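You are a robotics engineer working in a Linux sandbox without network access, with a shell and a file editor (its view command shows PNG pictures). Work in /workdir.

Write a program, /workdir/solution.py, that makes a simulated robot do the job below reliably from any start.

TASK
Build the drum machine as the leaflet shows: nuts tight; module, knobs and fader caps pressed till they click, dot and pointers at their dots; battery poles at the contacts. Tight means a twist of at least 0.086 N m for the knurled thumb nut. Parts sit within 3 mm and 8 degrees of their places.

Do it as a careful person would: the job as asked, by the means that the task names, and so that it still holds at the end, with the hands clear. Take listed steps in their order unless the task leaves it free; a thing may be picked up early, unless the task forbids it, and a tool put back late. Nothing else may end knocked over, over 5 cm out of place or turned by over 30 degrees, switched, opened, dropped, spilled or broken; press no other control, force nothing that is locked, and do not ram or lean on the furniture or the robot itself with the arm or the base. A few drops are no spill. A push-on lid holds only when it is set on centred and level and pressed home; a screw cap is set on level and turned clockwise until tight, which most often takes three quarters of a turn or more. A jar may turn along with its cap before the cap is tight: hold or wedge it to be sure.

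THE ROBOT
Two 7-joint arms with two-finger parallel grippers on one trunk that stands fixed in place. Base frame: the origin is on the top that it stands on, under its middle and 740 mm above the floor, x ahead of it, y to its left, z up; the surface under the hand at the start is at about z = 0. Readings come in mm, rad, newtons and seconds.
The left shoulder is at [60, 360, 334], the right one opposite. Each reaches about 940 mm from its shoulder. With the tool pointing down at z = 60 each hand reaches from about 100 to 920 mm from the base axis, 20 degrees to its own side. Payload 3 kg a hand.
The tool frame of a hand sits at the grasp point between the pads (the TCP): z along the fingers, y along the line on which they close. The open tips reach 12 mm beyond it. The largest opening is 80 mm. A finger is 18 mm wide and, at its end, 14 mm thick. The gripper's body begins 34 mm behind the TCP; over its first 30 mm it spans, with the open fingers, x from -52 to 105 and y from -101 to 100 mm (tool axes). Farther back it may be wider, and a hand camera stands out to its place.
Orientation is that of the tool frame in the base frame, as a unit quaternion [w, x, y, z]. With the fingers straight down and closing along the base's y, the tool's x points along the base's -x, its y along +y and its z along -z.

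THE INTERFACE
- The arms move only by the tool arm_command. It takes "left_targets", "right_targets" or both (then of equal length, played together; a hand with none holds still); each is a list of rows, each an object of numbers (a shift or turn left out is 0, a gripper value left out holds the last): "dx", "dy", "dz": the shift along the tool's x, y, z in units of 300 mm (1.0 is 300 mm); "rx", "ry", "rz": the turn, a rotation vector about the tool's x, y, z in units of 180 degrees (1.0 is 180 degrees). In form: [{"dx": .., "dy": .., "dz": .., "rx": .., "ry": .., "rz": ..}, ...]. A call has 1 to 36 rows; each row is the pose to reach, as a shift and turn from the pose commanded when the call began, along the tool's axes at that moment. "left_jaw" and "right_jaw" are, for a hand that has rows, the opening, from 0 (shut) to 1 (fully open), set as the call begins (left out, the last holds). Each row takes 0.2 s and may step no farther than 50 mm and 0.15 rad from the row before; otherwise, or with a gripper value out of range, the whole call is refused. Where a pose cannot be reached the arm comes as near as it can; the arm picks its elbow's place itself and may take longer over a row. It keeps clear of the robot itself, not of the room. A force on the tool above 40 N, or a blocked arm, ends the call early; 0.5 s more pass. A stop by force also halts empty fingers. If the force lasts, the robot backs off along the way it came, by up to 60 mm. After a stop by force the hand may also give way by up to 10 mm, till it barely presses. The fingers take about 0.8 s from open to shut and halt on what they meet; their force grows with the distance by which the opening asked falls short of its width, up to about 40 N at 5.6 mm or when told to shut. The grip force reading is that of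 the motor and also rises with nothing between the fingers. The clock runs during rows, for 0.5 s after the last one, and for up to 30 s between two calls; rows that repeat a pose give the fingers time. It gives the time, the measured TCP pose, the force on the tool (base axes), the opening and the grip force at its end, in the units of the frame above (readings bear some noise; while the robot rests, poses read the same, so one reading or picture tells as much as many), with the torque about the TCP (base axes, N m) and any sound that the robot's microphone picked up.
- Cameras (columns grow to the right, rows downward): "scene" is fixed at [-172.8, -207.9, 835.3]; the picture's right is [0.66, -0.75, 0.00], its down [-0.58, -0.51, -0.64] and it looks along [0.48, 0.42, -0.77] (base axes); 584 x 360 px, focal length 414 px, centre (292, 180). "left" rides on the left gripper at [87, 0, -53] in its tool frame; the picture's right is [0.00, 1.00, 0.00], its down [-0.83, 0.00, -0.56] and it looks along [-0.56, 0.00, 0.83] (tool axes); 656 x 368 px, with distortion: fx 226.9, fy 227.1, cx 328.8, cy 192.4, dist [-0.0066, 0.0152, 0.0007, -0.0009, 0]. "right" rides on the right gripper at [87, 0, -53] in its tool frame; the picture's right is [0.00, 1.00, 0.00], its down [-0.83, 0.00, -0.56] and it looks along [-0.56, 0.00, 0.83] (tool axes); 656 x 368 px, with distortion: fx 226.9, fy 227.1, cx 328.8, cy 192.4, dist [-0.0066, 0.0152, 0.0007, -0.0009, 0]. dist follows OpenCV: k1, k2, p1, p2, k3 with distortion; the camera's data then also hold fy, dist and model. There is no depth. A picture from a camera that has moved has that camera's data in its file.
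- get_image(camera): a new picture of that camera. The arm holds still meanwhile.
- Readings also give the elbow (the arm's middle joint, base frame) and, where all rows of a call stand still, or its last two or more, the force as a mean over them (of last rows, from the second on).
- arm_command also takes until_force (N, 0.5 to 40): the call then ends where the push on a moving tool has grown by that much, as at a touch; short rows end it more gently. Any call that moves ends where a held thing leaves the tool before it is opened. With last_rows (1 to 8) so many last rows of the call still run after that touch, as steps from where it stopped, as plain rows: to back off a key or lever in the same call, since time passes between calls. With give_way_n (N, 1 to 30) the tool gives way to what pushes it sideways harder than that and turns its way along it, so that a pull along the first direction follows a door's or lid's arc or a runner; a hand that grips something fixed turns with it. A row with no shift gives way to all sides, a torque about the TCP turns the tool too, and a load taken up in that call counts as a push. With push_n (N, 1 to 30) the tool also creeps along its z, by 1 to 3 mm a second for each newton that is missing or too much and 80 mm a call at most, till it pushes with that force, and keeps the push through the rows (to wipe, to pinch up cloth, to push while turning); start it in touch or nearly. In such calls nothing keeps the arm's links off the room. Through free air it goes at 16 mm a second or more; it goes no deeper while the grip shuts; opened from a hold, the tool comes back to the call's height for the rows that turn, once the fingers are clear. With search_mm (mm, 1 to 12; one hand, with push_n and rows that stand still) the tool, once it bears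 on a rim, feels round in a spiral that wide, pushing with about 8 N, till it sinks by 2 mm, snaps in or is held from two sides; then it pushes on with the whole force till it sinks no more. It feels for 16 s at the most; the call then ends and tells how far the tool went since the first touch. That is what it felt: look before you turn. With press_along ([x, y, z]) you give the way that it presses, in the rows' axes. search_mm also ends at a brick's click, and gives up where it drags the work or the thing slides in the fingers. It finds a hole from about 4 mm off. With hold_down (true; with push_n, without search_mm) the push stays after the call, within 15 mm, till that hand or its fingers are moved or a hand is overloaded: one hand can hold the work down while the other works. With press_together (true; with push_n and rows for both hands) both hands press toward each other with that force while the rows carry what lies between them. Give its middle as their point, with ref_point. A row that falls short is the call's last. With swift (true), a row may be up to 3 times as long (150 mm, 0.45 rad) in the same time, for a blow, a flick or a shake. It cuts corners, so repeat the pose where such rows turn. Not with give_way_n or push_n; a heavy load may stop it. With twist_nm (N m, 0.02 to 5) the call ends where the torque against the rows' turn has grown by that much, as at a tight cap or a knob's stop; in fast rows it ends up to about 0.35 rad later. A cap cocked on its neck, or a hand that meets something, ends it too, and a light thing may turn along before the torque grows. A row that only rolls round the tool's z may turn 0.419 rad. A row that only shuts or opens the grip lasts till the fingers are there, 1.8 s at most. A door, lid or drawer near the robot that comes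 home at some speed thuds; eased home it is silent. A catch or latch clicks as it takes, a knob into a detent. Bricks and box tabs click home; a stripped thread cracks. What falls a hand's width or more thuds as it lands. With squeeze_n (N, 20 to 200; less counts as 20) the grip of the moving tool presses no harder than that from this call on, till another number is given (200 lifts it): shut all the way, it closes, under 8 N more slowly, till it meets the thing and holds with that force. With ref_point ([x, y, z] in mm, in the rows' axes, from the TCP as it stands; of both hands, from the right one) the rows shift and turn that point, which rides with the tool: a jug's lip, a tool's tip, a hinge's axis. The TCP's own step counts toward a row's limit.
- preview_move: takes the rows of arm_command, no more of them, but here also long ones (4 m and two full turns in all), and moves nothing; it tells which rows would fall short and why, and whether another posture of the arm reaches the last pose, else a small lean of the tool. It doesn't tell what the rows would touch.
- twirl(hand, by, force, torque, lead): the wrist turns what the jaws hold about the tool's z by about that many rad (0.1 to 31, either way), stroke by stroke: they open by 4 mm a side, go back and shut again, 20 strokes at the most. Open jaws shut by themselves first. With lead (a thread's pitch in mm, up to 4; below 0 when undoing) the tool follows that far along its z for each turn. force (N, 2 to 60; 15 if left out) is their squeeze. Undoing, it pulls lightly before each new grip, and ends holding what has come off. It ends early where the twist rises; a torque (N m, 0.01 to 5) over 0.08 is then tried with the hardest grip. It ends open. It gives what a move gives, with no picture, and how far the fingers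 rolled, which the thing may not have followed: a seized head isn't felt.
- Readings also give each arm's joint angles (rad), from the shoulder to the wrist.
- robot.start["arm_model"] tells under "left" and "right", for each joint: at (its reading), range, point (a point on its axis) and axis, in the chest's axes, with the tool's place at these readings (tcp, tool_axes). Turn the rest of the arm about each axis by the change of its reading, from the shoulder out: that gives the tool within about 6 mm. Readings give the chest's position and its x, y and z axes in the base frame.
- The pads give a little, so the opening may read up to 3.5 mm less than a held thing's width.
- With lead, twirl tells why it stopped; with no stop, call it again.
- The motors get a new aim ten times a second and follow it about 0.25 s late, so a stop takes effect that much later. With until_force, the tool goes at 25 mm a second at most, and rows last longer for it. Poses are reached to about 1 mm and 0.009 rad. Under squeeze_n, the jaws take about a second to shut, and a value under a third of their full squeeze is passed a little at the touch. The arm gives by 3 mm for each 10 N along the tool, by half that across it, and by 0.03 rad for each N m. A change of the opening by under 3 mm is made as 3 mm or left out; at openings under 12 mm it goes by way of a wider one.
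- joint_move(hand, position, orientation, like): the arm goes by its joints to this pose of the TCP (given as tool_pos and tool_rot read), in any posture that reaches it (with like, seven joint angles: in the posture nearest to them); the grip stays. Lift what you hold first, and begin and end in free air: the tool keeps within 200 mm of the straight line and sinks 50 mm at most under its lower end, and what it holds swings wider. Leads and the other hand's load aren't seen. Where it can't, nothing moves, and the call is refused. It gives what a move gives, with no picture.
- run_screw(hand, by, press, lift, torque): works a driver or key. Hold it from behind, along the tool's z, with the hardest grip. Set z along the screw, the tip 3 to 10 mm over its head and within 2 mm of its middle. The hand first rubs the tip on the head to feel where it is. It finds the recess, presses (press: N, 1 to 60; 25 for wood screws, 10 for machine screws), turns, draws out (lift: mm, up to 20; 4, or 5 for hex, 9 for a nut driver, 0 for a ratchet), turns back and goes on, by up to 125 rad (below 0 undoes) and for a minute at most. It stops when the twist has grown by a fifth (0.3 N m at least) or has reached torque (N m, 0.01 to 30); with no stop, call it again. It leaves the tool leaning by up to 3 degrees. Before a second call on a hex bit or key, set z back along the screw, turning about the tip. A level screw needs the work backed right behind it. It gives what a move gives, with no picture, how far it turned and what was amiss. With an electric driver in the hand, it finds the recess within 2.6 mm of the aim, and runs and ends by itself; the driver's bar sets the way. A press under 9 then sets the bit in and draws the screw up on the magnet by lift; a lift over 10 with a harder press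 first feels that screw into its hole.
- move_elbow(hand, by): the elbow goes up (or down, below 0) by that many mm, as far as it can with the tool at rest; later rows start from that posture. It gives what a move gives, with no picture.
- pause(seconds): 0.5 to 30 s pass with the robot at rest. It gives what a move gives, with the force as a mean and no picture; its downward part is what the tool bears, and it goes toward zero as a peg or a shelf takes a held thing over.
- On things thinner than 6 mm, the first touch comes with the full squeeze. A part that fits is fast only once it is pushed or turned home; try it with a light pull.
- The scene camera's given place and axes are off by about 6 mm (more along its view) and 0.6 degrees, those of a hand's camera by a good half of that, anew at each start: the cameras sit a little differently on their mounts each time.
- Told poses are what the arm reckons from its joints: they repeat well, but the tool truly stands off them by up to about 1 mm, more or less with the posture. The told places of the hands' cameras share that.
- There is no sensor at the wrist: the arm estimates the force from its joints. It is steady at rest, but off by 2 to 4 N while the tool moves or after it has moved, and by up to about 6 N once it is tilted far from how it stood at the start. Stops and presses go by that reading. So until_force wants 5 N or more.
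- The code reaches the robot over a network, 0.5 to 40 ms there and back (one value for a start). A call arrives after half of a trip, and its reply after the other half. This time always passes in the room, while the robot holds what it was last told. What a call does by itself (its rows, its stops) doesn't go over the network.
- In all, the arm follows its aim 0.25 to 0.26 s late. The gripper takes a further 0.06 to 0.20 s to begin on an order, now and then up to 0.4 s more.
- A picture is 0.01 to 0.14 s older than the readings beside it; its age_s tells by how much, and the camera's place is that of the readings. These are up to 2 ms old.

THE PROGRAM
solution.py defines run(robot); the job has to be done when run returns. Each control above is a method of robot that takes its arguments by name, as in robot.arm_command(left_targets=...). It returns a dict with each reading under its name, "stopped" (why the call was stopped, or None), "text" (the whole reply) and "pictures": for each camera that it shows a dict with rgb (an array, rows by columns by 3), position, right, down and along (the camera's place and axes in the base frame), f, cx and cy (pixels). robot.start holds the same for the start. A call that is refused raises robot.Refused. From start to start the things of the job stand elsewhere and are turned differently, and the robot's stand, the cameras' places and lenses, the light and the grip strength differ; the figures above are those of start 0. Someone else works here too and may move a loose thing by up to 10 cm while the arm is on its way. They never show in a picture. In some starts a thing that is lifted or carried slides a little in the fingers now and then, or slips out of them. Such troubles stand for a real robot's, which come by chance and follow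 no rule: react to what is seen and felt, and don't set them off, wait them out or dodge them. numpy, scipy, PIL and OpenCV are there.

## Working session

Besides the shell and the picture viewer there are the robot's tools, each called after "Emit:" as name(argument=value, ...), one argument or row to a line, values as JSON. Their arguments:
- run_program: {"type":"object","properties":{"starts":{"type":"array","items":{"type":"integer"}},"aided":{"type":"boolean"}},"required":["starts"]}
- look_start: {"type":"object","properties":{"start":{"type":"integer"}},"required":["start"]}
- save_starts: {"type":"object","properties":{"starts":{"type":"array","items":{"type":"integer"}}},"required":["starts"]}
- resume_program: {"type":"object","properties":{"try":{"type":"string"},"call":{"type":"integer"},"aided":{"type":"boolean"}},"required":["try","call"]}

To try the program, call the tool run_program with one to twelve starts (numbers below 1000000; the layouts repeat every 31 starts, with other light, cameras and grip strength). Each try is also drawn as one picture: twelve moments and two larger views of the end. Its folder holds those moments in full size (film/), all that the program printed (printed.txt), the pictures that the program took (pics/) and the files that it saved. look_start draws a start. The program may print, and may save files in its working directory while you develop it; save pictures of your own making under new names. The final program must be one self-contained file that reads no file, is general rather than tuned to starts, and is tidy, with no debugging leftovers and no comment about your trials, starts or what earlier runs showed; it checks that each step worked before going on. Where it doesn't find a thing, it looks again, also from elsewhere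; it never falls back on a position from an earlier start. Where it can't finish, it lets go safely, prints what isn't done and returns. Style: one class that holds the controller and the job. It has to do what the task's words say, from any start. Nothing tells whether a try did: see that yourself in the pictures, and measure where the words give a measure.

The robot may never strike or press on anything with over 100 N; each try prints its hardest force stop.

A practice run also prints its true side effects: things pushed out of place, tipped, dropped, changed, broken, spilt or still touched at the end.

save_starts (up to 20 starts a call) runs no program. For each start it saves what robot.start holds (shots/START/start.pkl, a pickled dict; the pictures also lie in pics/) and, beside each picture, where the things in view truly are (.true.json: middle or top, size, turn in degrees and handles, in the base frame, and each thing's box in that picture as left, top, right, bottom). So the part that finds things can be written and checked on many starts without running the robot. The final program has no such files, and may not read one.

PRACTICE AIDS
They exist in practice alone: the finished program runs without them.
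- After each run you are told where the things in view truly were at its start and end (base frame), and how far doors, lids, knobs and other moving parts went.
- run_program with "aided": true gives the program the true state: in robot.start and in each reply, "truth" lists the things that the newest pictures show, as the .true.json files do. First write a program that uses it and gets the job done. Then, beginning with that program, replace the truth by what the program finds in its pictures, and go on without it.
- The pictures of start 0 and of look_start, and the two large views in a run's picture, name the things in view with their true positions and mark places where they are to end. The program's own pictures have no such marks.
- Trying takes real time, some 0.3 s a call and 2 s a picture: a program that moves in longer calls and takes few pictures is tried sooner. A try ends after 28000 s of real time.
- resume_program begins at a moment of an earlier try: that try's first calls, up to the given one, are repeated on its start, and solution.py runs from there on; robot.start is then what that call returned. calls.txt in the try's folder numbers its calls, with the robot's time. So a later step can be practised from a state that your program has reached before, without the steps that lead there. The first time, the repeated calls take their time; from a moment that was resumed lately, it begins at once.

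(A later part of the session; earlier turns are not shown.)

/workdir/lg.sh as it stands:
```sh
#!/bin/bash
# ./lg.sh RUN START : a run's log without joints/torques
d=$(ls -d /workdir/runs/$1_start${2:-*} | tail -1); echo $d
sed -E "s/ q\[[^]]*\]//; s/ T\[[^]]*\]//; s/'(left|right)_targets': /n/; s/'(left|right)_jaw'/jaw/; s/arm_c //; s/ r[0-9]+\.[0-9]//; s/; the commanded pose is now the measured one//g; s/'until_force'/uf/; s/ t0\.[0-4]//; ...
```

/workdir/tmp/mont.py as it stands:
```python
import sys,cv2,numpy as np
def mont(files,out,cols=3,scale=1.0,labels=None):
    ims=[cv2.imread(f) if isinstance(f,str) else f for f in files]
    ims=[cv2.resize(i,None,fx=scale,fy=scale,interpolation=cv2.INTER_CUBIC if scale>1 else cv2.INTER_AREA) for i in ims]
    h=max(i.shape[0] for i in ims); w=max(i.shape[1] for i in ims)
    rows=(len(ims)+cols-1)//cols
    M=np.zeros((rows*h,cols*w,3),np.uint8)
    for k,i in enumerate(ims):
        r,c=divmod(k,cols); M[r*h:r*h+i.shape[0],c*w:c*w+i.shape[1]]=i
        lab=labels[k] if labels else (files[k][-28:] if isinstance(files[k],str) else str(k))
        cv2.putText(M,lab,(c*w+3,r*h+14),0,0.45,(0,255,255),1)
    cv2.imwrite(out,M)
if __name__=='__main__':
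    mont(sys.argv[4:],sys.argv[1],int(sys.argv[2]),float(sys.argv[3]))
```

```bash
cd /workdir; cat src/48_find.py src/45_case.py
```

```text
    # ------------------------------------------------------------------ finding things

    def _tint(self, view):
        """Adds to a view how its pixels differ from the table: in red, in blue and in brightness.

        The three are logarithms, and the first two, taken against green, give hue and saturation.
        """
        if hasattr(view, "tint"):
            return view
        logs = np.log(view.rgb + 6)
        tint = np.dstack([logs[..., 0] - logs[..., 1], logs[..., 2] - logs[..., 1], logs.mean(2)])
        if view.camera not in self.table_tint:
            counts, reds, blues = np.histogram2d(tint[..., 0].ravel(), tint[..., 1].ravel(), 40,
                                                 [(-0.35, 0.02), (-0.6, -0.1)])
            red, blue = np.unravel_index(ndimage.gaussian_filter(counts, 1.5).argmax(), counts.shape)
            like = np.hypot(tint[..., 0] - reds[red], tint[..., 1] - blues[blue]) < 0.07
            self.table_tint[view.camera] = np.median(tint[like], 0)
        view.tint = tint = tint - self.table_tint[view.camera]
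        view.fingers = self._finger_mask(view)
        like = np.hypot(tint[..., 0], tint[..., 1]) < 0.09
        if like.mean() > 0.1:
            tint[..., 2] -= np.median(tint[like, 2])
        cast = np.minimum(tint[..., :2] @ SHADOW_CAST, -0.24 * tint[..., 2]).clip(0, 0.3)
        tint[..., :2] -= cast[..., None] * SHADOW_CAST
        view.saturation = np.hypot(tint[..., 0], tint[..., 1])
        view.hue = np.degrees(np.arctan2(tint[..., 1], tint[..., 0]))
        view.table = (view.saturation < 0.09) & (np.abs(tint[..., 2] + 0.3) < 0.95) & ~view.fingers
        view.table = cv2.medianBlur(view.table.astype(np.uint8), 3) > 0
        return view

    def _coloured(self, view, colour):
        if colour == "black":
            grey = (view.saturation < 0.3) & ~view.table & ~view.fingers
            return ndimage.binary_dilation(grey & (view.tint[..., 2] < -0.2), iterations=3, mask=grey)
        low, high, least = COLOURS[colour]
        mask = ((view.hue - low) % 360 < high - low) & (view.saturation > least) & ~view.fingers
        if colour == "cream":
            return mask & (view.saturation < 0.35) & (view.tint[..., 2] > 0.1)
        return mask & ~self._coloured(view, "red") if colour == "orange" else mask

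    def _blobs(self, view, colour, shown=True, filled=0.6):
        """The patches of a colour, each with its convex outline and the share of table around it."""
        size = int(np.clip(2 * view.focal[0] / view.centre[2], 1, 4))
        kernel = cv2.getStructuringElement(cv2.MORPH_ELLIPSE, (2 * size + 1,) * 2)
        mask = cv2.morphologyEx((self._coloured(view, colour) & shown).astype(np.uint8), cv2.MORPH_CLOSE, kernel)
        mask = cv2.morphologyEx(mask, cv2.MORPH_OPEN, cv2.getStructuringElement(cv2.MORPH_CROSS, (3, 3)))
        for contour in cv2.findContours(mask, cv2.RETR_LIST, cv2.CHAIN_APPROX_SIMPLE)[0]:
            hull = cv2.convexHull(contour)[:, 0].astype(np.float32)
            area = cv2.contourArea(hull)
            if area > 14 and -cv2.contourArea(contour, oriented=True) > filled * area:
                moments = cv2.moments(hull)
                middle = np.array([moments["m10"], moments["m01"]]) / moments["m00"]
                rim = self._along(np.c_[hull - middle, np.zeros(len(hull))], 2.0)[:, :2]
                rim += rim / np.linalg.norm(rim, axis=1, keepdims=True) * (2.5 + size)
                free = self._lookup(view.table, middle + rim, False).mean()
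                yield SimpleNamespace(hull=hull, area=area, middle=middle, free=free)

    def _match(self, view, blob, kind, level=0.0):
        """The pose in which a part that stands at some level covers a patch best, and how well."""
        corners = self._corners(*SOLIDS[kind])
        inside = corners.mean(0)
        place = self._backproject(view, blob.middle, level + inside[2])
        best = 0.0, None
        for yaw in range(0, SYMMETRY[kind] or 1, 6):
            pose = self._pose(yaw=yaw)
            pose[:3, 3] = place - pose[:3, :3] @ inside
            hull = cv2.convexHull(self._project(view, self._apply(pose, corners)).astype(np.float32))
            area = cv2.contourArea(hull)
            if not 0.35 < blob.area / max(area, 1) < 2.2:
                break
            common = cv2.intersectConvexConvex(hull, blob.hull)[0]
            best = max(best, (common / (area + blob.area - common), pose), key=lambda pair: pair[0])
        return best

    def _sightings(self, view, sorts=STOCK):
        """The small parts that a view shows on the table."""
        self._tint(view)
        held = self.held.get(view.camera)
        load = self._hulls(held.thing.kind, view.tool @ held.pose) if held else []
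        covered = self._paint(view, self._hulls("case", self.case.pose, BULK) + load)
        found = []
        for colour in sorted({colour for _, colour in sorts}):
            for blob in self._blobs(view, colour):
                if self._lookup(covered, blob.middle, False):
                    continue
                for kind in [kind for kind, own in sorts if own == colour and blob.free > 0.3]:
                    cover, pose = self._match(view, blob, kind)
                    if cover > 0.45:
                        found.append(SimpleNamespace(kind=kind, colour=colour, pose=pose, view=view,
                                                     score=cover * min(1.0, 0.3 + blob.free)))
        return found

    def _parts_in(self, views, sorts=STOCK):
        """The small parts that several views agree on, the surest first."""
        sightings = sorted((seen for view in views for seen in self._sightings(view, sorts)),
                           key=lambda seen: -seen.score)
        parts = []
        while sightings:
            part = sightings[0]
            same = [seen for seen in sightings if self._sort(seen) == self._sort(part) and self._apart(seen, part) < 16]
            sightings = [seen for seen in sightings if not any(seen is other for other in same)]
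            weights = [seen.score * (seen.view.centre[2] / np.linalg.norm(seen.view.centre - seen.pose[:3, 3])) ** 4
                       for seen in same]
            place = np.average([seen.pose[:3, 3] for seen in same], 0, weights)
            part = self._thing(*self._sort(part), same[np.argmax(weights)].pose.copy(), sum(seen.score for seen in same))
            part.pose[:3, 3] = place
            for view in views:
                pixel = self._project(view, place + [0, 0, 8])
                if not any(seen.view is view for seen in same) and not self._lookup(view.fingers, pixel, True):
                    part.score -= 0.6 if self._lookup(view.table, pixel, False) else 0.2
            parts.append(part)
        kept = []
        for part in sorted(parts, key=lambda part: -part.score - (part.kind == "battery")):
            if part.score > 0.3 and all(self._distance(other, part.pose[:3, 3]) > 6 for other in kept):
                kept.append(part)
        return kept

    @staticmethod
    def _thing(kind, colour, pose, score=1.0):
        """A thing of the kit.

        doubts counts the close looks that did not bear it out. It is astray if it does not stand
        upright on the table, and axis is what it was last tipped about.
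        """
        return SimpleNamespace(kind=kind, colour=colour, pose=pose, score=score, measured=False, doubts=0,
                               astray=False, axis=np.zeros(3))

    @staticmethod
    def _sort(part):
        return part.kind, part.colour

    @staticmethod
    def _apart(one, other):
        return np.linalg.norm(one.pose[:2, 3] - other.pose[:2, 3])

    def _grid(self, height):
        """The middles of the map's cells, at a height."""
        cells = np.moveaxis(np.indices(MAP_SHAPE), 0, -1) * MAP_CELL + MAP_CORNER
        return np.dstack([cells, np.full(MAP_SHAPE, height)])

    def _rectangles(self, views, length, width, height, count):
        """The poses in which a rectangle at some height best fills a gap in the table that views show."""
        grid = self._grid(height)
        pixels = [self._project(self._tint(view), grid) for view in views]
        table = np.sum([self._lookup(view.table, at, False) for view, at in zip(views, pixels)], 0)
        seen = np.sum([~self._lookup(view.fingers, at, True) for view, at in zip(views, pixels)], 0)
        filled = np.maximum((seen - 3 * table) / np.maximum(seen, 1), -1).astype(np.float32)
        around = np.moveaxis(np.indices((71, 71)) - 35, 0, -1) * MAP_CELL
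        yaws = np.arange(0, 180, 3)
        scores = []
        for yaw in yaws:
            out = (np.abs(around @ self._pose(yaw=yaw)[:2, :2]) - [length / 2, width / 2]).max(2)
            kernel = np.where(out < -20, 0.15, np.clip(-out / 5, -1, 1) * (out < 15)).astype(np.float32)
            scores.append(cv2.filter2D(filled, -1, kernel / np.abs(kernel).sum()))
        best = np.max(scores, 0)
        peaks = np.argwhere((best == ndimage.maximum_filter(best, 9)) & (best > 0.3))
        peaks = sorted(map(tuple, peaks), key=lambda cell: -best[cell])[:count]
        return [self._pose(*grid[cell][:2], 0.0, yaws[np.argmax(scores, 0)[cell]]) for cell in peaks]

    def _find_large(self, kind, views):
        """The empty case or the loose plate: the best fit among the gaps of its size, or None."""
        length, width, height = (234.0, 186.0, 30.0) if kind == "case" else (208.0, 180.0, 3.0)
        fits = []
        for guess in self._rectangles(views, length, width, height, 6):
            showing = sorted(views, key=lambda view: -self._showing(view, guess))[:2]
            for view in showing:
                shots = self._case_shots(view) if kind == "case" else self._part_shots(view, kind)
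                fits += [self._fit(shots, guess @ self._pose(yaw=yaw), ON_TABLE, (7, 5, 3, 2, 2)) for yaw in (0, 180)]
        best = max(fits, key=lambda fit: fit.share * fit.matched, default=None)
        return self._thing(kind, "cream", best.pose, best.share) if best and best.share > 0.55 else None

    def _showing(self, view, pose):
        """How much of a large thing a view shows, and how squarely."""
        points = self._apply(pose, [(x, y, 20) for x in range(-100, 101, 40) for y in range(-80, 81, 40)])
        shown = ~self._lookup(self._tint(view).fingers, self._project(view, points), True)
        return shown.mean() ** 2 * view.centre[2] / np.linalg.norm(view.centre - pose[:3, 3])

    def _carve(self, views):
        """Takes out of the map all that lies on or above the lines of sight to the bare table."""
        for view in views:
            patches = ndimage.label(ndimage.binary_erosion(self._tint(view).table, np.ones((3, 3))))[0]
            bare = (patches > 0) & (np.bincount(patches.ravel())[patches] > 2500)
            cells = np.argwhere(self.solid)
            points = np.c_[cells[:, 1:] * MAP_CELL + MAP_CORNER, MAP_LEVELS[cells[:, 0]]]
            passed = self._lookup(bare, self._project(view, points), False) & (points[:, 2] < view.centre[2] - 30)
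            self.solid[tuple(cells[passed].T)] = False
            self.solid = np.logical_and.accumulate(self.solid)
        ground = self._grid(0.0)
        depths = np.flatnonzero((~self.solid[0]).sum(1) >= 12)
        self.wall = max(self.wall, ground[depths.max(initial=0), 0, 0])
        own = ground[..., 0] < 60
        for arm in self.arms.values():
            own |= np.linalg.norm(ground[..., :2] - arm.shoulder[:2], axis=2) < 100
        self.solid[:, own | (np.linalg.norm(ground, axis=2) < 90)] = False
        self._unmap(self._things())
        self._slope_leaflets(ground[..., 0])
        self._unmap([])

    def _unmap(self, things):
        """Takes things of the kit out of the map, and works out the distances to what is left in it."""
        ground = self._grid(0.0)
        for thing in things:
            small = thing.kind in SYMMETRY
            covered = self._distance(thing, ground) < (14 if small else 22)
            footprint = self._distance(thing, ground + [0, 0, 8]) < 3
            patches = ndimage.label(self.solid[0])[0]
            own = np.isin(patches, patches[footprint]) & self.solid[0]
            if small and (self._distance(thing, ground[own]) < 25).all():
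                covered &= ~self.solid[0]
                covered |= own
            elif small and self.solid[MAP_LEVELS == 30][0][covered].sum() > footprint.sum():
                covered &= ~self.solid[MAP_LEVELS == 70][0]
            self.solid[:, covered] = False
        for level, solid in zip(self.distances, self.solid):
            level[:] = (cv2.distanceTransform((~solid).astype(np.uint8), cv2.DIST_L2, 5) - 0.5) * MAP_CELL

    def _mapped(self, part):
        """The height of what the map holds at a part's place."""
        row, column = np.clip(np.round((part.pose[:2, 3] - MAP_CORNER) / MAP_CELL).astype(int), 0, np.array(MAP_SHAPE) - 1)
        return MAP_LEVELS[self.solid[:, row, column]].max(initial=0)

    def _slope_leaflets(self, depth):
        """Cuts the map back to the leaning faces of the leaflets, known by their long, straight feet."""
        before_wall = self.solid[0, depth[:, 0] < self.wall - 45]
        fronts = depth[np.maximum(len(before_wall) - np.logical_and.accumulate(before_wall[::-1]).sum(0), 0), 0]
        places, counts = np.unique(fronts[(fronts > 300) & (fronts < self.wall - 100)], return_counts=True)
        if counts.max(initial=0) > 20:
            foot = places[counts.argmax()]
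            along = ndimage.binary_closing(np.abs(fronts - foot) <= 15, np.ones(12))
            along = ndimage.binary_opening(along, np.ones(30))
            face = (depth - foot + 5) / np.tan(np.radians(LEAFLET_LEAN))
            self.solid[(MAP_LEVELS[:, None, None] > np.maximum(face - 5, 0)) & (depth > foot - 16) & along] = False

    # ------------------------------------------------------------------ models to fit

    def _part_shots(self, view, kind):
        """Shots of a part: of its top's rim, which no shadow blurs, and of its mark."""
        hidden = self._finger_mask(view)
        if kind == "plate":
            return [(view, view.light.min(2), lambda pose: self._plate_edges(view, pose), hidden)]
        rim = self._rim(SOLIDS[kind][0], 1.5)
        shots = [(view, view.light, lambda pose: rim, hidden)]
        if kind in MARKS:
            mark = MARKS[kind]
            edges = self._along(self._ring(*mark.shape)[::mark.sign], 0.7, margin=0.3 * bool(mark.shape[1]))
            edges = edges[edges[:, 1] < 7.5] if kind == "knob" else edges
            shots.append((view, view.light[..., mark.channel].copy(), lambda pose: edges, hidden))
        return shots

    def _rim(self, solid, spacing):
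        """Edge points round the top of a solid, half way over its rounded edge."""
        length, width, _, top, x, y, radius = solid
        ring = self._ring(length - 0.6 * radius, width and width - 0.6 * radius, x, y, top - 0.3 * radius)
        return self._along(ring, spacing, margin=(radius + 0.5) * bool(width))

    def _plate_edges(self, view, pose):
        """The plate's printed dots, and those edges of its face that hide their own walls."""
        top = SOLIDS["plate"][0][3]
        openings = [self._ring(32.2, 32.2, x, y, top) for x, y in SWITCHES]
        openings += [self._ring(5.3, 60.3, x, 0.0, top) for x, _ in STEMS]
        rows = np.vstack([self._along(self._ring(*SOLIDS["plate"][0][:2], z=top), 4.0, margin=2.0)]
                         + [self._along(ring[::-1], 2.5, margin=1.0) for ring in openings]
                         + [self._along(self._ring(8.4, 0, x, y, top)[::-1], 2.0) for x, y in SHAFTS])
        toward = self._apply(np.linalg.inv(pose), self._eye(view)[0]) - rows[:, :3]
        rows = rows[toward[:, 0] * rows[:, 4] < toward[:, 1] * rows[:, 3]]
        return np.vstack([rows] + [self._along(self._ring(4.1, 0, x, 82.75, top)[::-2], 2.0) for x, _ in SHAFTS])

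    def _board_edges(self):
        """Outlines of the bright things on the case's board."""
        rings = [self._ring(15.7, 15.7, x, y, 30.3) for x, y in SWITCHES]
        rings += [self._ring(9.4, 71.4, x, 0.0, 32.7) for x, _ in STEMS]
        rings.append(self._ring(37.6, 17.7, *SOCKET, 21.6))
        straight = [self._along(ring, 3.0, margin=2.0) for ring in rings]
        round_ = [self._along(self._ring(15.1, 0, x, y, 30.3), 3.0) for x, y in SHAFTS]
        return np.vstack(straight + round_)

    def _case_shots(self, view, hide=()):
        """Shots of the case's face as it is by now, the board or the plate, and of its cheeks."""
        steps = self.done + [self.placed] * bool(self.placed)
        fitted = [hull for step in steps if step.kind != "plate" for hull in self._hulls(step.kind, self._seat(step))]
        hidden = self._finger_mask(view) | self._paint(view, [*hide, *fitted], grow=2)
        rims = np.vstack([self._rim(solid, 5.0) for solid in SOLIDS["case"]])
        cheeks = view, view.light, lambda pose: rims, hidden
        for step in steps:
            if step.kind == "plate":
                return [(view, view.light.min(2), lambda pose: self._plate_edges(
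                    view, pose @ self._pose(*step.seat)) + [*step.seat, 0, 0, 0], hidden), cheeks]
        board = self._board_edges()
        return [(view, view.light[..., 0].copy(), lambda pose: board, hidden), cheeks]

    def _seat(self, step, turn=0.0):
        return self.case.pose @ self._pose(*step.seat, turn)
```

```bash
cd /workdir; ./lg.sh 040 78 | awk '/^STEP 11/{f=1} f{print}' | grep -v '^ fit' | head -60 | cut -c1-210
```

```text
STEP 11 nut yellow t620 real 820 call 339
 HOVER left [113.67 -186.68 0. ] y-0.0 grip [0. 0. 15.] y-90.0 t0.0 w 29 cost 0.7
 #340 joint r {} -> [332.6 -798.3 659.9] y-54.6 t5.5 F[-0.1, 2.3, 0.2] w25.8 g0.1 t622 
 #341 l {n5} -> [113.8 -186.6 90.1] y-90.2 F[1.0, 0.2, -0.2] w36.9 g0.1 t623 
 #342 l {n1} -> [113.8 -186.5 90.1] y-90.3 F[1.0, 0.1, -0.2] w36.9 g0.1 t624 
 #343 pic 69 left hover nut
MOVED knob black [340.83 -186.98] [332.36 -184.8 ]
 #344 l {uf: 12, n4, jaw: 29.4} -> [109.9 -183.8 14.6] y-90.3 F[0.5, -0.9, 0.6] w29.6 g0.0 t628 
 #345 l {'squeeze_n': 200, n1, jaw: 0.0} -> [109.9 -183.7 14.5] y-90.3 F[0.4, -1.0, 0.6] w16.7 g29.2 t629 
 #346 pic 70 left grasp nut
 HELD [0.02 0.66 14.5 ] y-90.3
 #347 l {n2} -> [110.1 -183.9 89.7] y-90.3 F[-0.4, -1.0, -0.8] w16.7 g28.9 t630 
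 #348 r {n2} -> [302.8 -773.4 687.1] y-54.6 t6.7 F[-0.5, 0.7, -0.4] w25.8 g0.1 t631 
 #349 l {n18} -> [353.2 -125.2 86. ] y-7.6 F[-1.5, -0.7, -0.7] w16.7 g28.4 t635 
 #350 l {n3} -> [391.9 -106. 89.3] y6.2 F[-1.8, -1.1, -0.3] w16.7 g28.8 t636 
 #351 l {n1} -> [391.8 -106. 89.3] y6.1 F[-1.7, -1.1, -0.4] w16.7 g28.9 t637 
 #352 pic 71 left seat nut
 HOLD nut [0. 0. 0. 0. 0. 0.]
 #353 joint l {} -> [331.9 -65.7 351. ] y-60.0 t30.0 F[-1.4, -1.6, -2.3] w16.7 g29.7 t639 
 #354 pic 72 left seat nut
FOUND case ('[305.46 -26.56 0. ] y-83.1', np.float64(0.9100877192982456))
 #355 joint r {} -> [302.7 -773.6 687.2] y-54.5 t7.0 F[-0.6, 1.5, -0.9] w25.8 g0.1 t642 
 #356 joint l {} -> [390.1 -108.8 89.7] y6.2 F[-0.1, -0.7, 0.7] w16.7 g28.7 t645 
 #357 l {n1} -> [390. -108.8 89.6] y6.7 F[-0.5, -0.4, 0.6] w16.7 g28.7 t646 
 #358 pic 73 left seat nut
 HOLD nut [0.05 -0.43 -5.78 -0. 0. -0. ]
 #359 l {uf: 12, n3} -> [390.9 -113.2 71.6] y6.7 F[-1.4, -0.3, 0.5] w16.7 g28.6 t647 
 ALIGNED [-0.01 -0.25 0.28 0.1 -0.18 -0.11]
 #360 l {uf: 9, n5} -> [391.2 -113.2 63.7] y6.7 F[-1.1, -0.7, 0.1] w16.7 g29.2 t649 
 INSERTED nut foot-rest -0.7 off [0.31 0.25 3.82 -0.1 0.18 0.11]
 #361 l {n1, jaw: 26.4} -> [391.2 -113.2 63.7] y6.7 F[-0.9, -0.9, 0.4] w26.6 g0.1 t650 
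 #362 l {n1} -> [392.1 -113.1 56. ] y6.7 F[-1.4, -1.1, 1.0] w26.6 g0.1 t650 
 #363 l {'squeeze_n': 20, n13, jaw: 0.0} -> [389.9 -114.1 58.7] y141.8 F[-1.0, -0.7, -0.2] w11.8 g17.0 t654 STOP stopped in row 13 (left hand): the force on the tool passed its limit at 40 N stops so far: 1, th
TROUBLE attempt the left hand did not arrive: stopped in row 13 (left hand): the force on the tool passed its limit at 40 N @ ['_screw', '_roll', '_expect_at']
 #364 l {n1, jaw: 16.8} -> [388.9 -113.8 58.9] y141.9 F[-0.4, 0.1, 0.4] w16.7 g0.1 t656 stops so far: 1, the hardest at 40 N
 #365 l {n3} -> [389. -113.9 96.3] y141.9 F[0.3, -0.2, -0.9] w16.7 g0.1 t657 stops so far: 1, the hardest at 40 N
STEP 11 nut yellow t657 real 880 call 365
REGRIP
 #366 joint l {} -> [491.6 285.4 362. ] y-101.1 F[-0.5, -1.2, 0.7] w16.7 g0.2 t660 stops so far: 1, the hardest at 40 N
 #367 joint l {} -> [317.1 787.8 672.7] y54.7 t6.4 F[-0.3, -1.0, -0.2] w16.7 g0.1 t663 stops so far: 1, the hardest at 40 N
 #368 joint r {} -> [434. -336.1 326. ] y102.2 F[-1.0, 0.8, -0.4] w25.8 g0.1 t666 stops so far: 1, the hardest at 40 N
 #369 joint r {} -> [391.1 -113.6 90.4] y-173.1 F[-0.8, 1.1, 0.4] w25.8 g0.1 t668 stops so far: 1, the hardest at 40 N
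 #370 r {n1} -> [391.1 -113.9 90.2] y-173.1 F[-0.6, 1.4, 0.7] w25.8 g0.0 t669 stops so far: 1, the hardest at 40 N
 #371 pic 74 right regrip nut
 ONSEAT nut [-0.07 0.56 4.25 0. 0. 0. ]
 #372 r {uf: 12, n3, jaw: 26.4} -> [396. -107.2 57.9] y-172.7 F[-1.4, 2.3, 2.3] w25.8 g0.0 t671 stops so far: 1, the hardest at 40 N
 #373 r {'squeeze_n': 200, n1, jaw: 0.0} -> [396. -108.5 57.9] y-172.7 F[-1.4, -2.2, 2.3] w4.2 g28.4 t672 stops so far: 1, the hardest at 40 N
TROUBLE attempt the fingers did not shut on the nut @ ['_regrip', '_regrip', '_grasp', '_grasp']
 #374 r {n1, jaw: 9.2} -> [396. -108.4 57.9] y-172.7 F[-1.7, 1.8, 1.6] w8.4 g0.0 t674 stops so far: 1, the hardest at 40 N
 #375 r {n3} -> [396.2 -107.1 97.2] y-172.7 F[-0.1, 1.2, 0.1] w8.4 g0.1 t675 stops so far: 1, the hardest at 40 N
STEP 11 nut yellow t675 real 899 call 375
REGRIP
 #376 joint r {} -> [395.8 -107.3 89.8] y-172.7 F[-0.3, 1.7, 0.7] w8.4 g0.1 t676 stops so far: 1, the hardest at 40 N
 #377 r {n1} -> [395.8 -107.1 89.9] y-172.7 F[-0.1, 1.3, 1.0] w8.4 g0.0 t677 stops so far: 1, the hardest at 40 N
 #378 pic 75 right regrip nut
 ONSEAT nut None
TROUBLE attempt the nut has left its seat @ ['_regrip', '_regrip']
 #379 r {n3} -> [395.9 -107.8 120.1] y-172.7 F[0.6, 2.4, 0.9] w8.4 g0.0 t678 stops so far: 1, the hardest at 40 N
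STEP 11 nut yellow t678 real 903 call 379
 #380 joint r {} -> [331.5 -492.3 599.9] y42.7 F[-1.3, 2.5, 0.8] w8.4 g0.1 t684 stops so far: 1, the hardest at 40 N
```

```bash
cd /workdir; cat dev/base.py; cat tmp/off.py; cat tmp/all.sh; cat tmp/ed.py
```

```text
import pickle, time, traceback
np.set_printoptions(precision=2, suppress=True, linewidth=220)


class Spy:
    def __init__(self, robot):
        self.inner = robot

    def __getattr__(self, name):
        return getattr(self.inner, name)

    def get_image(self, **k):
        self.last = self.inner.get_image(**k)
        return self.last


class Dev(DrumMachineBuilder):
    def __init__(self, robot):
        self.f = open('log.txt', 'w'); self.pics = []; self.tag = ''; self.t0 = time.time(); self.ncall = 0
        self.truth = robot.start.get('truth')
        super().__init__(Spy(robot))

    def log(self, *a):
        print(*a, file=self.f, flush=True)

    def show(self, pose):
        tilt = np.degrees(np.arccos(np.clip(abs(pose[2, 2]), 0, 1)))
        return f"{pose[:3, 3]} y{self._yaw(pose):.1f} t{tilt:.1f}"

    def _call(self, control, **arguments):
        t = time.time()
        hand = arguments.get('hand') or ('left' if 'left_targets' in arguments else 'right')
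        opts = {k: (len(v) if k.endswith('targets') else (round(v * 80, 1) if k.endswith('jaw') else v)) for k, v in arguments.items() if k not in ('hand', 'orientation', 'like', 'position')}
        try:
            r = super()._call(control, **arguments)
        except self.Trouble as e:
            self.log('   REFUSED', control, opts, e); raise
        self.ncall += 1
        extra = ' | '.join(l for l in r['text'].split('\n') if not l.startswith(('left_', 'right_', 'chest', 'clock', 'left joints', 'right joints', 'truth')))
        self.log(f"  #{self.ncall} {control[:5]} {hand[0]} {opts} -> {self.show(self._tool(hand))} F{r[hand+'_force']} T{r[hand+'_torque']} w{r[hand+'_width']} g{r[hand+'_grip_force']} q{self._joints(hand)} t{r['clock']:.0f} r{time.time()-t:.1f}", ('STOP ' + str(r['stopped'])) if r['stopped'] else '', extra)
        return r

    def _snap(self, camera):
        view = super()._snap(camera)
        self.ncall += 1
        self.truth = self.robot.last.get('truth')
        keep = SimpleNamespace(**{k: v for k, v in vars(view).items() if k not in ('rgb', 'light')}); keep.tag = self.tag; keep.truth = self.truth
        keep.mount = self.mount[camera].copy(); keep.case = None
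        keep.joints = {h: self._joints(h) for h in HANDS}; keep.tools = {h: self._tool(h) for h in HANDS}
        view.index = keep.index = len(self.pics)
        self.log(f"  #{self.ncall} pic {len(self.pics)} {camera} {self.tag}")
        self.pics.append(keep)
        if len(self.pics) % 25 == 0: self.save()
        return view

    def save(self):
        pickle.dump(self.pics, open('meta.pkl', 'wb'))

    def main(self):
        self.build()


def run(robot):
    job = JOB(robot)
    try:
        job.main()
    except Exception:
        job.log(traceback.format_exc()); print(traceback.format_exc()[-120:])
    finally:
        job.log('real time', round(time.time() - job.t0), 'cpu', round(time.process_time()), 'calls', job.ncall)
        job.save()


JOB = Dev
import sys,pickle,numpy as np,cv2
sys.path.insert(0,'/workdir/tmp')
from types import SimpleNamespace as NS
from core import *
from mont import mont
np.set_printoptions(precision=2, suppress=True, linewidth=220)
def builder(start=5,cls=DrumMachineBuilder):
    st=pickle.load(open(f'/workdir/shots/{start}/start.pkl','rb'))
    return cls(NS(start=st))
def blur(v):
    w=NS(**vars(v)); w.raw=v.rgb; w.rgb=cv2.GaussianBlur(v.rgb.astype(np.float32),(0,0),.6); w.light=cv2.GaussianBlur((v.rgb.astype(np.float32)/255)**2.2,(0,0),.6); return w
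def views(run):
    import glob
    d=glob.glob(f'/workdir/runs/{int(run):03d}_*')[0]
    return [blur(v) for v in pickle.load(open(d+'/pics.pkl','rb'))]
def oldview(p):
    T=np.eye(4); T[:3,3],T[:3,:3]=p[p['cam']+'_pose']
    return blur(NS(camera=p['cam'],rgb=p['rgb'],centre=np.array(p['position'],float),axes=np.stack([p['right'],p['down'],p['along']],1),focal=np.array([p['f'],p.get('fy',p['f'])]),middle=np.array([p['cx'],p['cy']]),dist=np.array(p.get('dist',np.zeros(5))),tool=T,width=p[p['cam']+'_w'],tag=p['tag']))
def gam(im,g=0.65): return (255*(np.clip(im,0,255)/255.)**g).astype(np.uint8)
def crop(b,v,centre,half=40,s=5,pts=(),g=.65,mount=None):
    u=b._project(v,centre,mount); x0,y0=u-half
    M=np.array([[s,0,-x0*s],[0,s,-y0*s]],float)
    im=np.ascontiguousarray(gam(cv2.warpAffine(v.raw,M,(int(2*half*s),)*2,flags=cv2.INTER_CUBIC),g)[...,::-1])
    for P,col in pts:
        for q in (b._project(v,P,mount) if P.shape[1]==3 else P): cv2.circle(im,(int(round((q[0]-x0)*s)),int(round((q[1]-y0)*s))),1,col,-1)
    return im
def ortho(b,v,pose,box,s=4,z=0,g=.65):
    x0,x1,y0,y1=box
    X,Y=np.meshgrid(x0+(np.arange(int((x1-x0)*s))+.5)/s,y1-(np.arange(int((y1-y0)*s))+.5)/s)
    uv=b._project(v,b._apply(pose,np.stack([X,Y,np.full_like(X,z)],-1))).astype(np.float32)
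    return np.ascontiguousarray(gam(cv2.remap(v.raw,uv[...,0],uv[...,1],cv2.INTER_CUBIC),g)[...,::-1])
def sh(b,p): return f"{p[:3,3]} y{b._yaw(p):.2f} t{np.degrees(np.arccos(min(1,abs(p[2,2])))):.1f}"
def sviews(run,s):
    return [blur(v) for v in pickle.load(open(f'/workdir/runs/{int(run):03d}_start{s}/pics.pkl','rb'))]
import glob
def world(s):
    d=sorted(glob.glob(f'/workdir/runs/0[23][07-9]_start{s}/world.pkl'))[-1]
    b=builder(s); vars(b).update(pickle.load(open(d,'rb'))); b.distances=b.distances.astype(np.float32)
    V=[blur(v) for v in pickle.load(open(d.replace('world','pics'),'rb'))]
    b.state=dict(b.state)
    for h in HANDS: b.state[h+'_joint angles']=(b._rest_posture(h,b.case.pose[:3,3])*b.arms[h].signs).tolist()
    return b,V
import os
_world=world
def world(s,fresh=False):
    b,V=_world(s); f=f'/workdir/tmp/map{s}.pkl'
    if fresh or not os.path.exists(f):
        b.solid[:]=True; b._carve(V[:-4]); pickle.dump((np.packbits(b.solid),b.distances.astype(np.float16)),open(f,'wb'))
    so,d=pickle.load(open(f,'rb')); b.solid=np.unpackbits(so)[:b.solid.size].reshape(b.solid.shape)>0; b.distances=d.astype(np.float32)
    return b,V

import json,re
class Lazy:
    def __init__(s,d):
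        s.files=sorted([f for f in glob.glob(d+'/pics/*.png') if not os.path.basename(f).startswith('000')],key=lambda f:int(os.path.basename(f).split('_')[0]))
        if os.path.exists(d+'/meta.pkl'): s.meta=pickle.load(open(d+'/meta.pkl','rb'))
        else:
            s.meta=[]; w={'l':80.,'r':80.}; case=pickle.load(open(d+'/world.pkl','rb'))['case'].pose
            for l in open(d+'/log.txt'):
                m=re.match(r' +#\d+ \S+ ([lr]) \{.* w([-\d.]+) g',l)
                if m: w[m[1]]=float(m[2])
                m=re.match(r' +#\d+ pic (\d+) (\w+) (.*)',l)
                if m:
                    p=json.load(open(s.files[int(m[1])][:-3]+'json')); ax=np.stack([p['right'],p['down'],p['along']],1)
                    T=np.eye(4); T[:3,:3]=ax@np.array([[0,1,0],[-.829,0,-.559],[-.559,0,.829]]); T[:3,3]=p['position']-T[:3,:3]@CAMERA
                    s.meta.append(NS(camera=m[2],centre=np.array(p['position']),axes=ax,focal=np.array([p['f'],p['fy']]),middle=np.array([p['cx'],p['cy']]),dist=np.array(p['dist'],float),tool=T,width=w[m[2][0]],tag=m[3],index=int(m[1]),case=case,loose=[],done=0,truth=None))
    def __len__(s): return len(s.meta)
    def __getitem__(s,i):
        if isinstance(i,slice): return [s[k] for k in range(*i.indices(len(s)))]
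        v=NS(**vars(s.meta[i])); v.rgb=cv2.imread(s.files[s.meta[i].index])[...,::-1].copy(); return blur(v)
_sviews=sviews
def sviews(run,s):
    d=f'/workdir/runs/{int(run):03d}_start{s}'
    return _sviews(run,s) if int(run)<36 else Lazy(d)
def rworld(run,s):
    b=builder(s%31); vars(b).update(pickle.load(open(f'/workdir/runs/{int(run):03d}_start{s}/world.pkl','rb'))); b.distances=b.distances.astype(np.float32)
    b.state=dict(b.state)
    for h in HANDS: b.state[h+'_joint angles']=(b._rest_posture(h,b.case.pose[:3,3])*b.arms[h].signs).tolist()
    return b,sviews(run,s)
_world2=world
def world(s,fresh=False):
    """the newest survey of a layout"""
    ds=[d for d in sorted(glob.glob('/workdir/runs/*_start*/world.pkl')) if int(d.split('/')[-2].split('start')[1])%31==s and int(d.split('/')[-2][:3])>=36]
    if not ds: return _world2(s,fresh)
    r,st=ds[-1].split('/')[-2].split('_start'); b,V=rworld(r,int(st)); b.runid=(r,st)
    return b,V[:16]
def resurvey(s,fresh=False):
    """a layout's survey worked out anew from its pictures (cached)"""
    b,V=world(s); f=f'/workdir/tmp/re{s}.pkl'
    if fresh or not os.path.exists(f):
        W=[v for v in V if v.tag=='survey' and v.centre[2]>400][:12]
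        b.loose=[b._thing('plate','cream',p.pose) for p in b.loose if p.kind=='plate']
        for p in b._parts_in(W):
            if sum(b._sort(p)==b._sort(o) for o in b.loose)<STOCK[b._sort(p)]: b.loose.append(p)
        b.solid[:]=True; b._carve(W); pickle.dump((b.loose,np.packbits(b.solid),b.distances.astype(np.float16)),open(f,'wb'))
    b.loose,so,d=pickle.load(open(f,'rb')); b.solid=np.unpackbits(so)[:b.solid.size].reshape(b.solid.shape)>0; b.distances=d.astype(np.float32)
    return b,V
#!/bin/bash
cd /workdir/tmp; export OPENBLAS_NUM_THREADS=1
a=(); b=(); k=0; for s in "$@"; do if ((k++ % 2)); then b+=($s); else a+=($s); fi; done
(python3 t24.py 0 ${a[@]} > o1.txt 2>&1 & python3 t24.py 0 ${b[@]} > o2.txt 2>&1; wait)
cat o1.txt o2.txt | sed 's/np.int64//g; s/ t0.0//g; s/  */ /g; s/\.[0-9]* /. /g; s/ -\?0\. \?\]/]/g; s/\. / /g' | cut -c1-230
def sub(f,a,b,n=1):
    f='/workdir/'+f; s=open(f).read(); assert a in s,(f,a); open(f,'w').write(s.replace(a,b,n))
def func(f,name,new):
    """replaces a whole method"""
    import re
    f='/workdir/'+f; s=open(f).read()
    m=re.search(r'(    @\w+\n)?    def '+name+r'\(.*?(?=\n\n    (def |@|# ---)|\n*\Z)',s,re.S); assert m,(f,name)
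    open(f,'w').write(s[:m.start()]+new.strip('\n')+s[m.end():])

def drop(f,name):
    import re
    f='/workdir/'+f; s=open(f).read()
    m=re.search(r'\n\n(    @\w+\n)?    def '+name+r'\(.*?(?=\n\n    (def |@|# ---)|\n*\Z)',s,re.S); assert m,(f,name)
    open(f,'w').write(s[:m.start()]+s[m.end():])
```

```bash
cd /workdir; ./lg.sh 040 78 | awk '/^STEP 9/{f=1} f{print}' | grep '^ fit\|TRUTH\|pic\|HOLD\|STEP\|ONSEAT\|INSERTED' | head -70 | cut -c1-170; cat tmp/t54.py; cat tmp/mont.py
```

```text
STEP 9 nut yellow t384 real 433 call 248
 #254 pic 61 left hover nut
 fit 2 2 [273. -190.9 0. ] y-0.0 d [-0.06 -0.17 0. 0. 0. 0. ] 47 0.98
 fit 1 2 [272.99 -190.9 0. ] y-0.0 d [-0.01 0. 0. 0. 0. 0. ] 24 1.0
 #257 pic 62 left grasp nut
 fit 2 2 [272.01 -191.39 0.11] y-0.0 d [-0.91 -0.45 0.11 0. 0. 0. ] 10 0.27
 fit 1 2 [271.87 -191.43 0.17] y-0.0 d [-0.13 -0.04 0.06 0. 0. 0. ] 6 0.25
 #261 pic 63 left seat nut
 fit 2 2 [377.52 74.8 74.98] y97.8 d [0.73 -0.95 -0.02 0. 0. 0. ] 12 0.32
 fit 1 2 [377.65 74.63 75.05] y97.8 d [0.13 -0.17 0.08 0. 0. 0. ] 6 0.25
 HOLD nut [0. 0. 0. 0. 0. 0.]
 fit 2 3 [312.46 -30.43 0. ] y-81.9 d [-2.58 -5.06 0. 0. 0. 0.2 ] 173 0.79
 fit 1 6 [312.74 -30.17 -0.53] y-81.9 d [0.28 0.26 -0.53 0.18 0.04 -0.04] 164 1.0
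 INSERTED nut foot-rest 0.2 off [-1.1 2.24 4.75 -0.07 -0.29 0.09]
 #298 pic 64 left verify nut
 fit 2 3 [307.25 -24.97 0. ] y-81.7 d [-5.49 5.2 0. 0. 0. 0.23] 233 0.69
 fit 1 6 [307.45 -25.46 -0.76] y-81.6 d [0.2 -0.49 -0.76 -0.05 -0.31 0.12] 221 0.97
 fit 2 2 [368.19 76.67 38.95] y-81.6 d [-0.21 -0.08 0.47 0. 0. 0. ] 40 0.83
 fit 1 2 [368.17 76.67 39.15] y-81.6 d [-0.02 -0.01 0.2 0. 0. 0. ] 24 1.0
 ONSEAT nut [0.24 0.09 0.67 0. 0. 0. ]
 TRUTH drum machine case [312.0, -27.0, 26.0] -82.0 0 [0.0, 52.0]
 TRUTH knurled thumb nut [373.0, 74.0, 45.0] 147.0 0 [39.0, 51.0]
STEP 10 nut yellow t508 real 639 call 298
 #301 pic 65 left hover nut
 fit 2 2 [261.67 -251.77 0. ] y-0.0 d [0.3 -0.5 0. 0. 0. 0. ] 48 1.0
 fit 1 2 [261.68 -251.82 0. ] y-0.0 d [0.01 -0.05 0. 0. 0. 0. ] 24 1.0
 #304 pic 66 left grasp nut
 fit 2 2 [260.14 -250.95 -0.03] y-0.0 d [-1.36 0.77 -0.03 0. 0. 0. ] 13 0.34
 fit 1 2 [259.83 -250.76 -0.01] y-0.0 d [-0.31 0.19 0.01 0. 0. 0. ] 8 0.33
 #309 pic 67 left seat nut
 fit 2 2 [246.42 -127.2 75.52] y128.3 d [-0.03 0.2 -0.28 0. 0. 0. ] 10 0.27
 fit 1 2 [246.41 -127.16 75.46] y128.3 d [-0.01 0.03 -0.06 0. 0. 0. ] 7 0.29
 HOLD nut [0. 0. 0. 0. 0. 0.]
 fit 2 3 [311.76 -27.91 0. ] y-81.6 d [4.31 -2.44 0. 0. 0. -0.05] 162 0.63
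 fit 1 6 [311.73 -28.17 -0.08] y-81.7 d [-0.03 -0.26 -0.08 0.19 -0.08 -0.08] 110 0.67
 INSERTED nut foot-rest 0.4 off [-4.41 1.99 4.9 -0.11 0.2 -0.03]
 #339 pic 68 left verify nut
 fit 2 3 [307.57 -23.51 0. ] y-83.1 d [-4.16 4.65 0. 0. 0. -1.43] 133 0.73
 fit 1 6 [307.53 -23.53 -0.08] y-83.1 d [-0.04 -0.01 -0.08 0. -0.01 0.02] 101 0.86
 fit 2 2 [243.91 -123.79 38.95] y-83.1 d [-0.21 0.08 0.05 0. 0. 0. ] 39 0.81
 fit 1 2 [243.88 -123.78 39.04] y-83.1 d [-0.03 0.01 0.09 0. 0. 0. ] 24 1.0
 ONSEAT nut [-0.24 0.09 0.14 0. 0. 0. ]
 TRUTH drum machine case [309.0, -28.0, 26.0] -83.0 0 [0.0, 52.0]
 TRUTH knurled thumb nut [246.0, -128.0, 45.0] 107.0 0 [39.0, 51.0]
STEP 11 nut yellow t620 real 820 call 339
 #343 pic 69 left hover nut
 fit 2 2 [110.38 -184.12 0. ] y-0.0 d [-0.29 -0.43 0. 0. 0. 0. ] 48 1.0
 fit 1 2 [110.31 -184.37 0. ] y-0.0 d [-0.06 -0.25 0. 0. 0. 0. ] 24 1.0
 #346 pic 70 left grasp nut
 fit 2 2 [108.24 -184.44 -0.15] y-0.0 d [-1.13 -0.08 -0.15 0. 0. 0. ] 9 0.24
 fit 1 2 [107.89 -184.42 -0.11] y-0.0 d [-0.35 0.02 0.04 0. 0. 0. ] 7 0.29
 #352 pic 71 left seat nut
 fit 2 2 [392.55 -107.24 75.09] y96.4 d [0.09 -0.81 0.29 0. 0. 0. ] 7 0.19
 fit 1 2 [392.57 -107.43 75.03] y96.4 d [0.02 -0.19 -0.06 0. 0. 0. ] 6 0.25
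 HOLD nut [0. 0. 0. 0. 0. 0.]
 fit 2 3 [306.35 -24.05 0. ] y-83.4 d [-1.18 -0.53 0. 0. 0. -0.26] 57 0.24
 #354 pic 72 left seat nut
 #358 pic 73 left seat nut
 fit 2 2 [390.69 -109.15 69.27] y97.0 d [-0.01 0.08 -0.33 0. 0. 0. ] 14 0.37
 fit 1 2 [390.69 -109.16 69.32] y97.0 d [0. -0.01 0.04 0. 0. 0. ] 11 0.46
 HOLD nut [0.05 -0.43 -5.78 -0. 0. -0. ]
 fit 2 3 [306.86 -29.7 0. ] y-83.4 d [1.4 -3.13 0. 0. 0. -0.22] 142 0.65
 fit 1 6 [306.24 -31.28 0.72] y-83.1 d [-0.62 -1.58 0.72 0.17 -0.09 0.23] 166 0.97
 INSERTED nut foot-rest -0.7 off [0.31 0.25 3.82 -0.1 0.18 0.11]
STEP 11 nut yellow t657 real 880 call 365
 #371 pic 74 right regrip nut
 fit 2 3 [310.1 -25.89 0. ] y-82.4 d [3.86 5.39 0. 0. 0. 0.73] 297 0.87
 fit 1 6 [310.32 -25.87 0.03] y-82.5 d [0.22 0.01 0.03 0.04 -0.16 -0.06] 223 0.99
 fit 2 2 [396.58 -106.84 43.47] y-82.5 d [0.01 -0.07 0.25 0. 0. 0. ] 28 0.58
 fit 1 2 [396.57 -106.71 43.47] y-82.5 d [-0.02 0.13 -0. 0. 0. 0. ] 17 0.71
from off import *
# t54.py RUN s:i,j@x,y,z ... big crops round a point, with the case's works drawn
run=int(sys.argv[1]); ims=[]
for a in sys.argv[2:]:
    a,c=a.split('@'); c=np.array(eval(c),float); s,ii=a.split(':'); b,V=rworld(run,int(s))
    for i in map(int,ii.split(',')):
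        v=V[i]; P=b._apply(v.case,np.vstack([b._ring(6,0,x,y,52)[::3] for x,y in SHAFTS]))
        im=crop(b,v,c,half=65,s=2.6,g=.8,pts=[(P,(0,255,0))]); cv2.putText(im,f'{s}:{i} {v.tag}',(3,14),0,.45,(255,255,255)); ims.append(im)
n=min(4,len(ims)); ims+= [np.zeros_like(ims[0])]*(-len(ims)%n)
cv2.imwrite('/workdir/tmp/a.png',np.vstack([np.hstack(ims[i:i+n]) for i in range(0,len(ims),n)]))
import sys,cv2,numpy as np
def mont(files,out,cols=3,scale=1.0,labels=None):
    ims=[cv2.imread(f) if isinstance(f,str) else f for f in files]
    ims=[cv2.resize(i,None,fx=scale,fy=scale,interpolation=cv2.INTER_CUBIC if scale>1 else cv2.INTER_AREA) for i in ims]
    h=max(i.shape[0] for i in ims); w=max(i.shape[1] for i in ims)
    rows=(len(ims)+cols-1)//cols
    M=np.zeros((rows*h,cols*w,3),np.uint8)
    for k,i in enumerate(ims):
        r,c=divmod(k,cols); M[r*h:r*h+i.shape[0],c*w:c*w+i.shape[1]]=i
        lab=labels[k] if labels else (files[k][-28:] if isinstance(files[k],str) else str(k))
        cv2.putText(M,lab,(c*w+3,r*h+14),0,0.45,(0,255,255),1)
    cv2.imwrite(out,M)
if __name__=='__main__':
    mont(sys.argv[4:],sys.argv[1],int(sys.argv[2]),float(sys.argv[3]))
```

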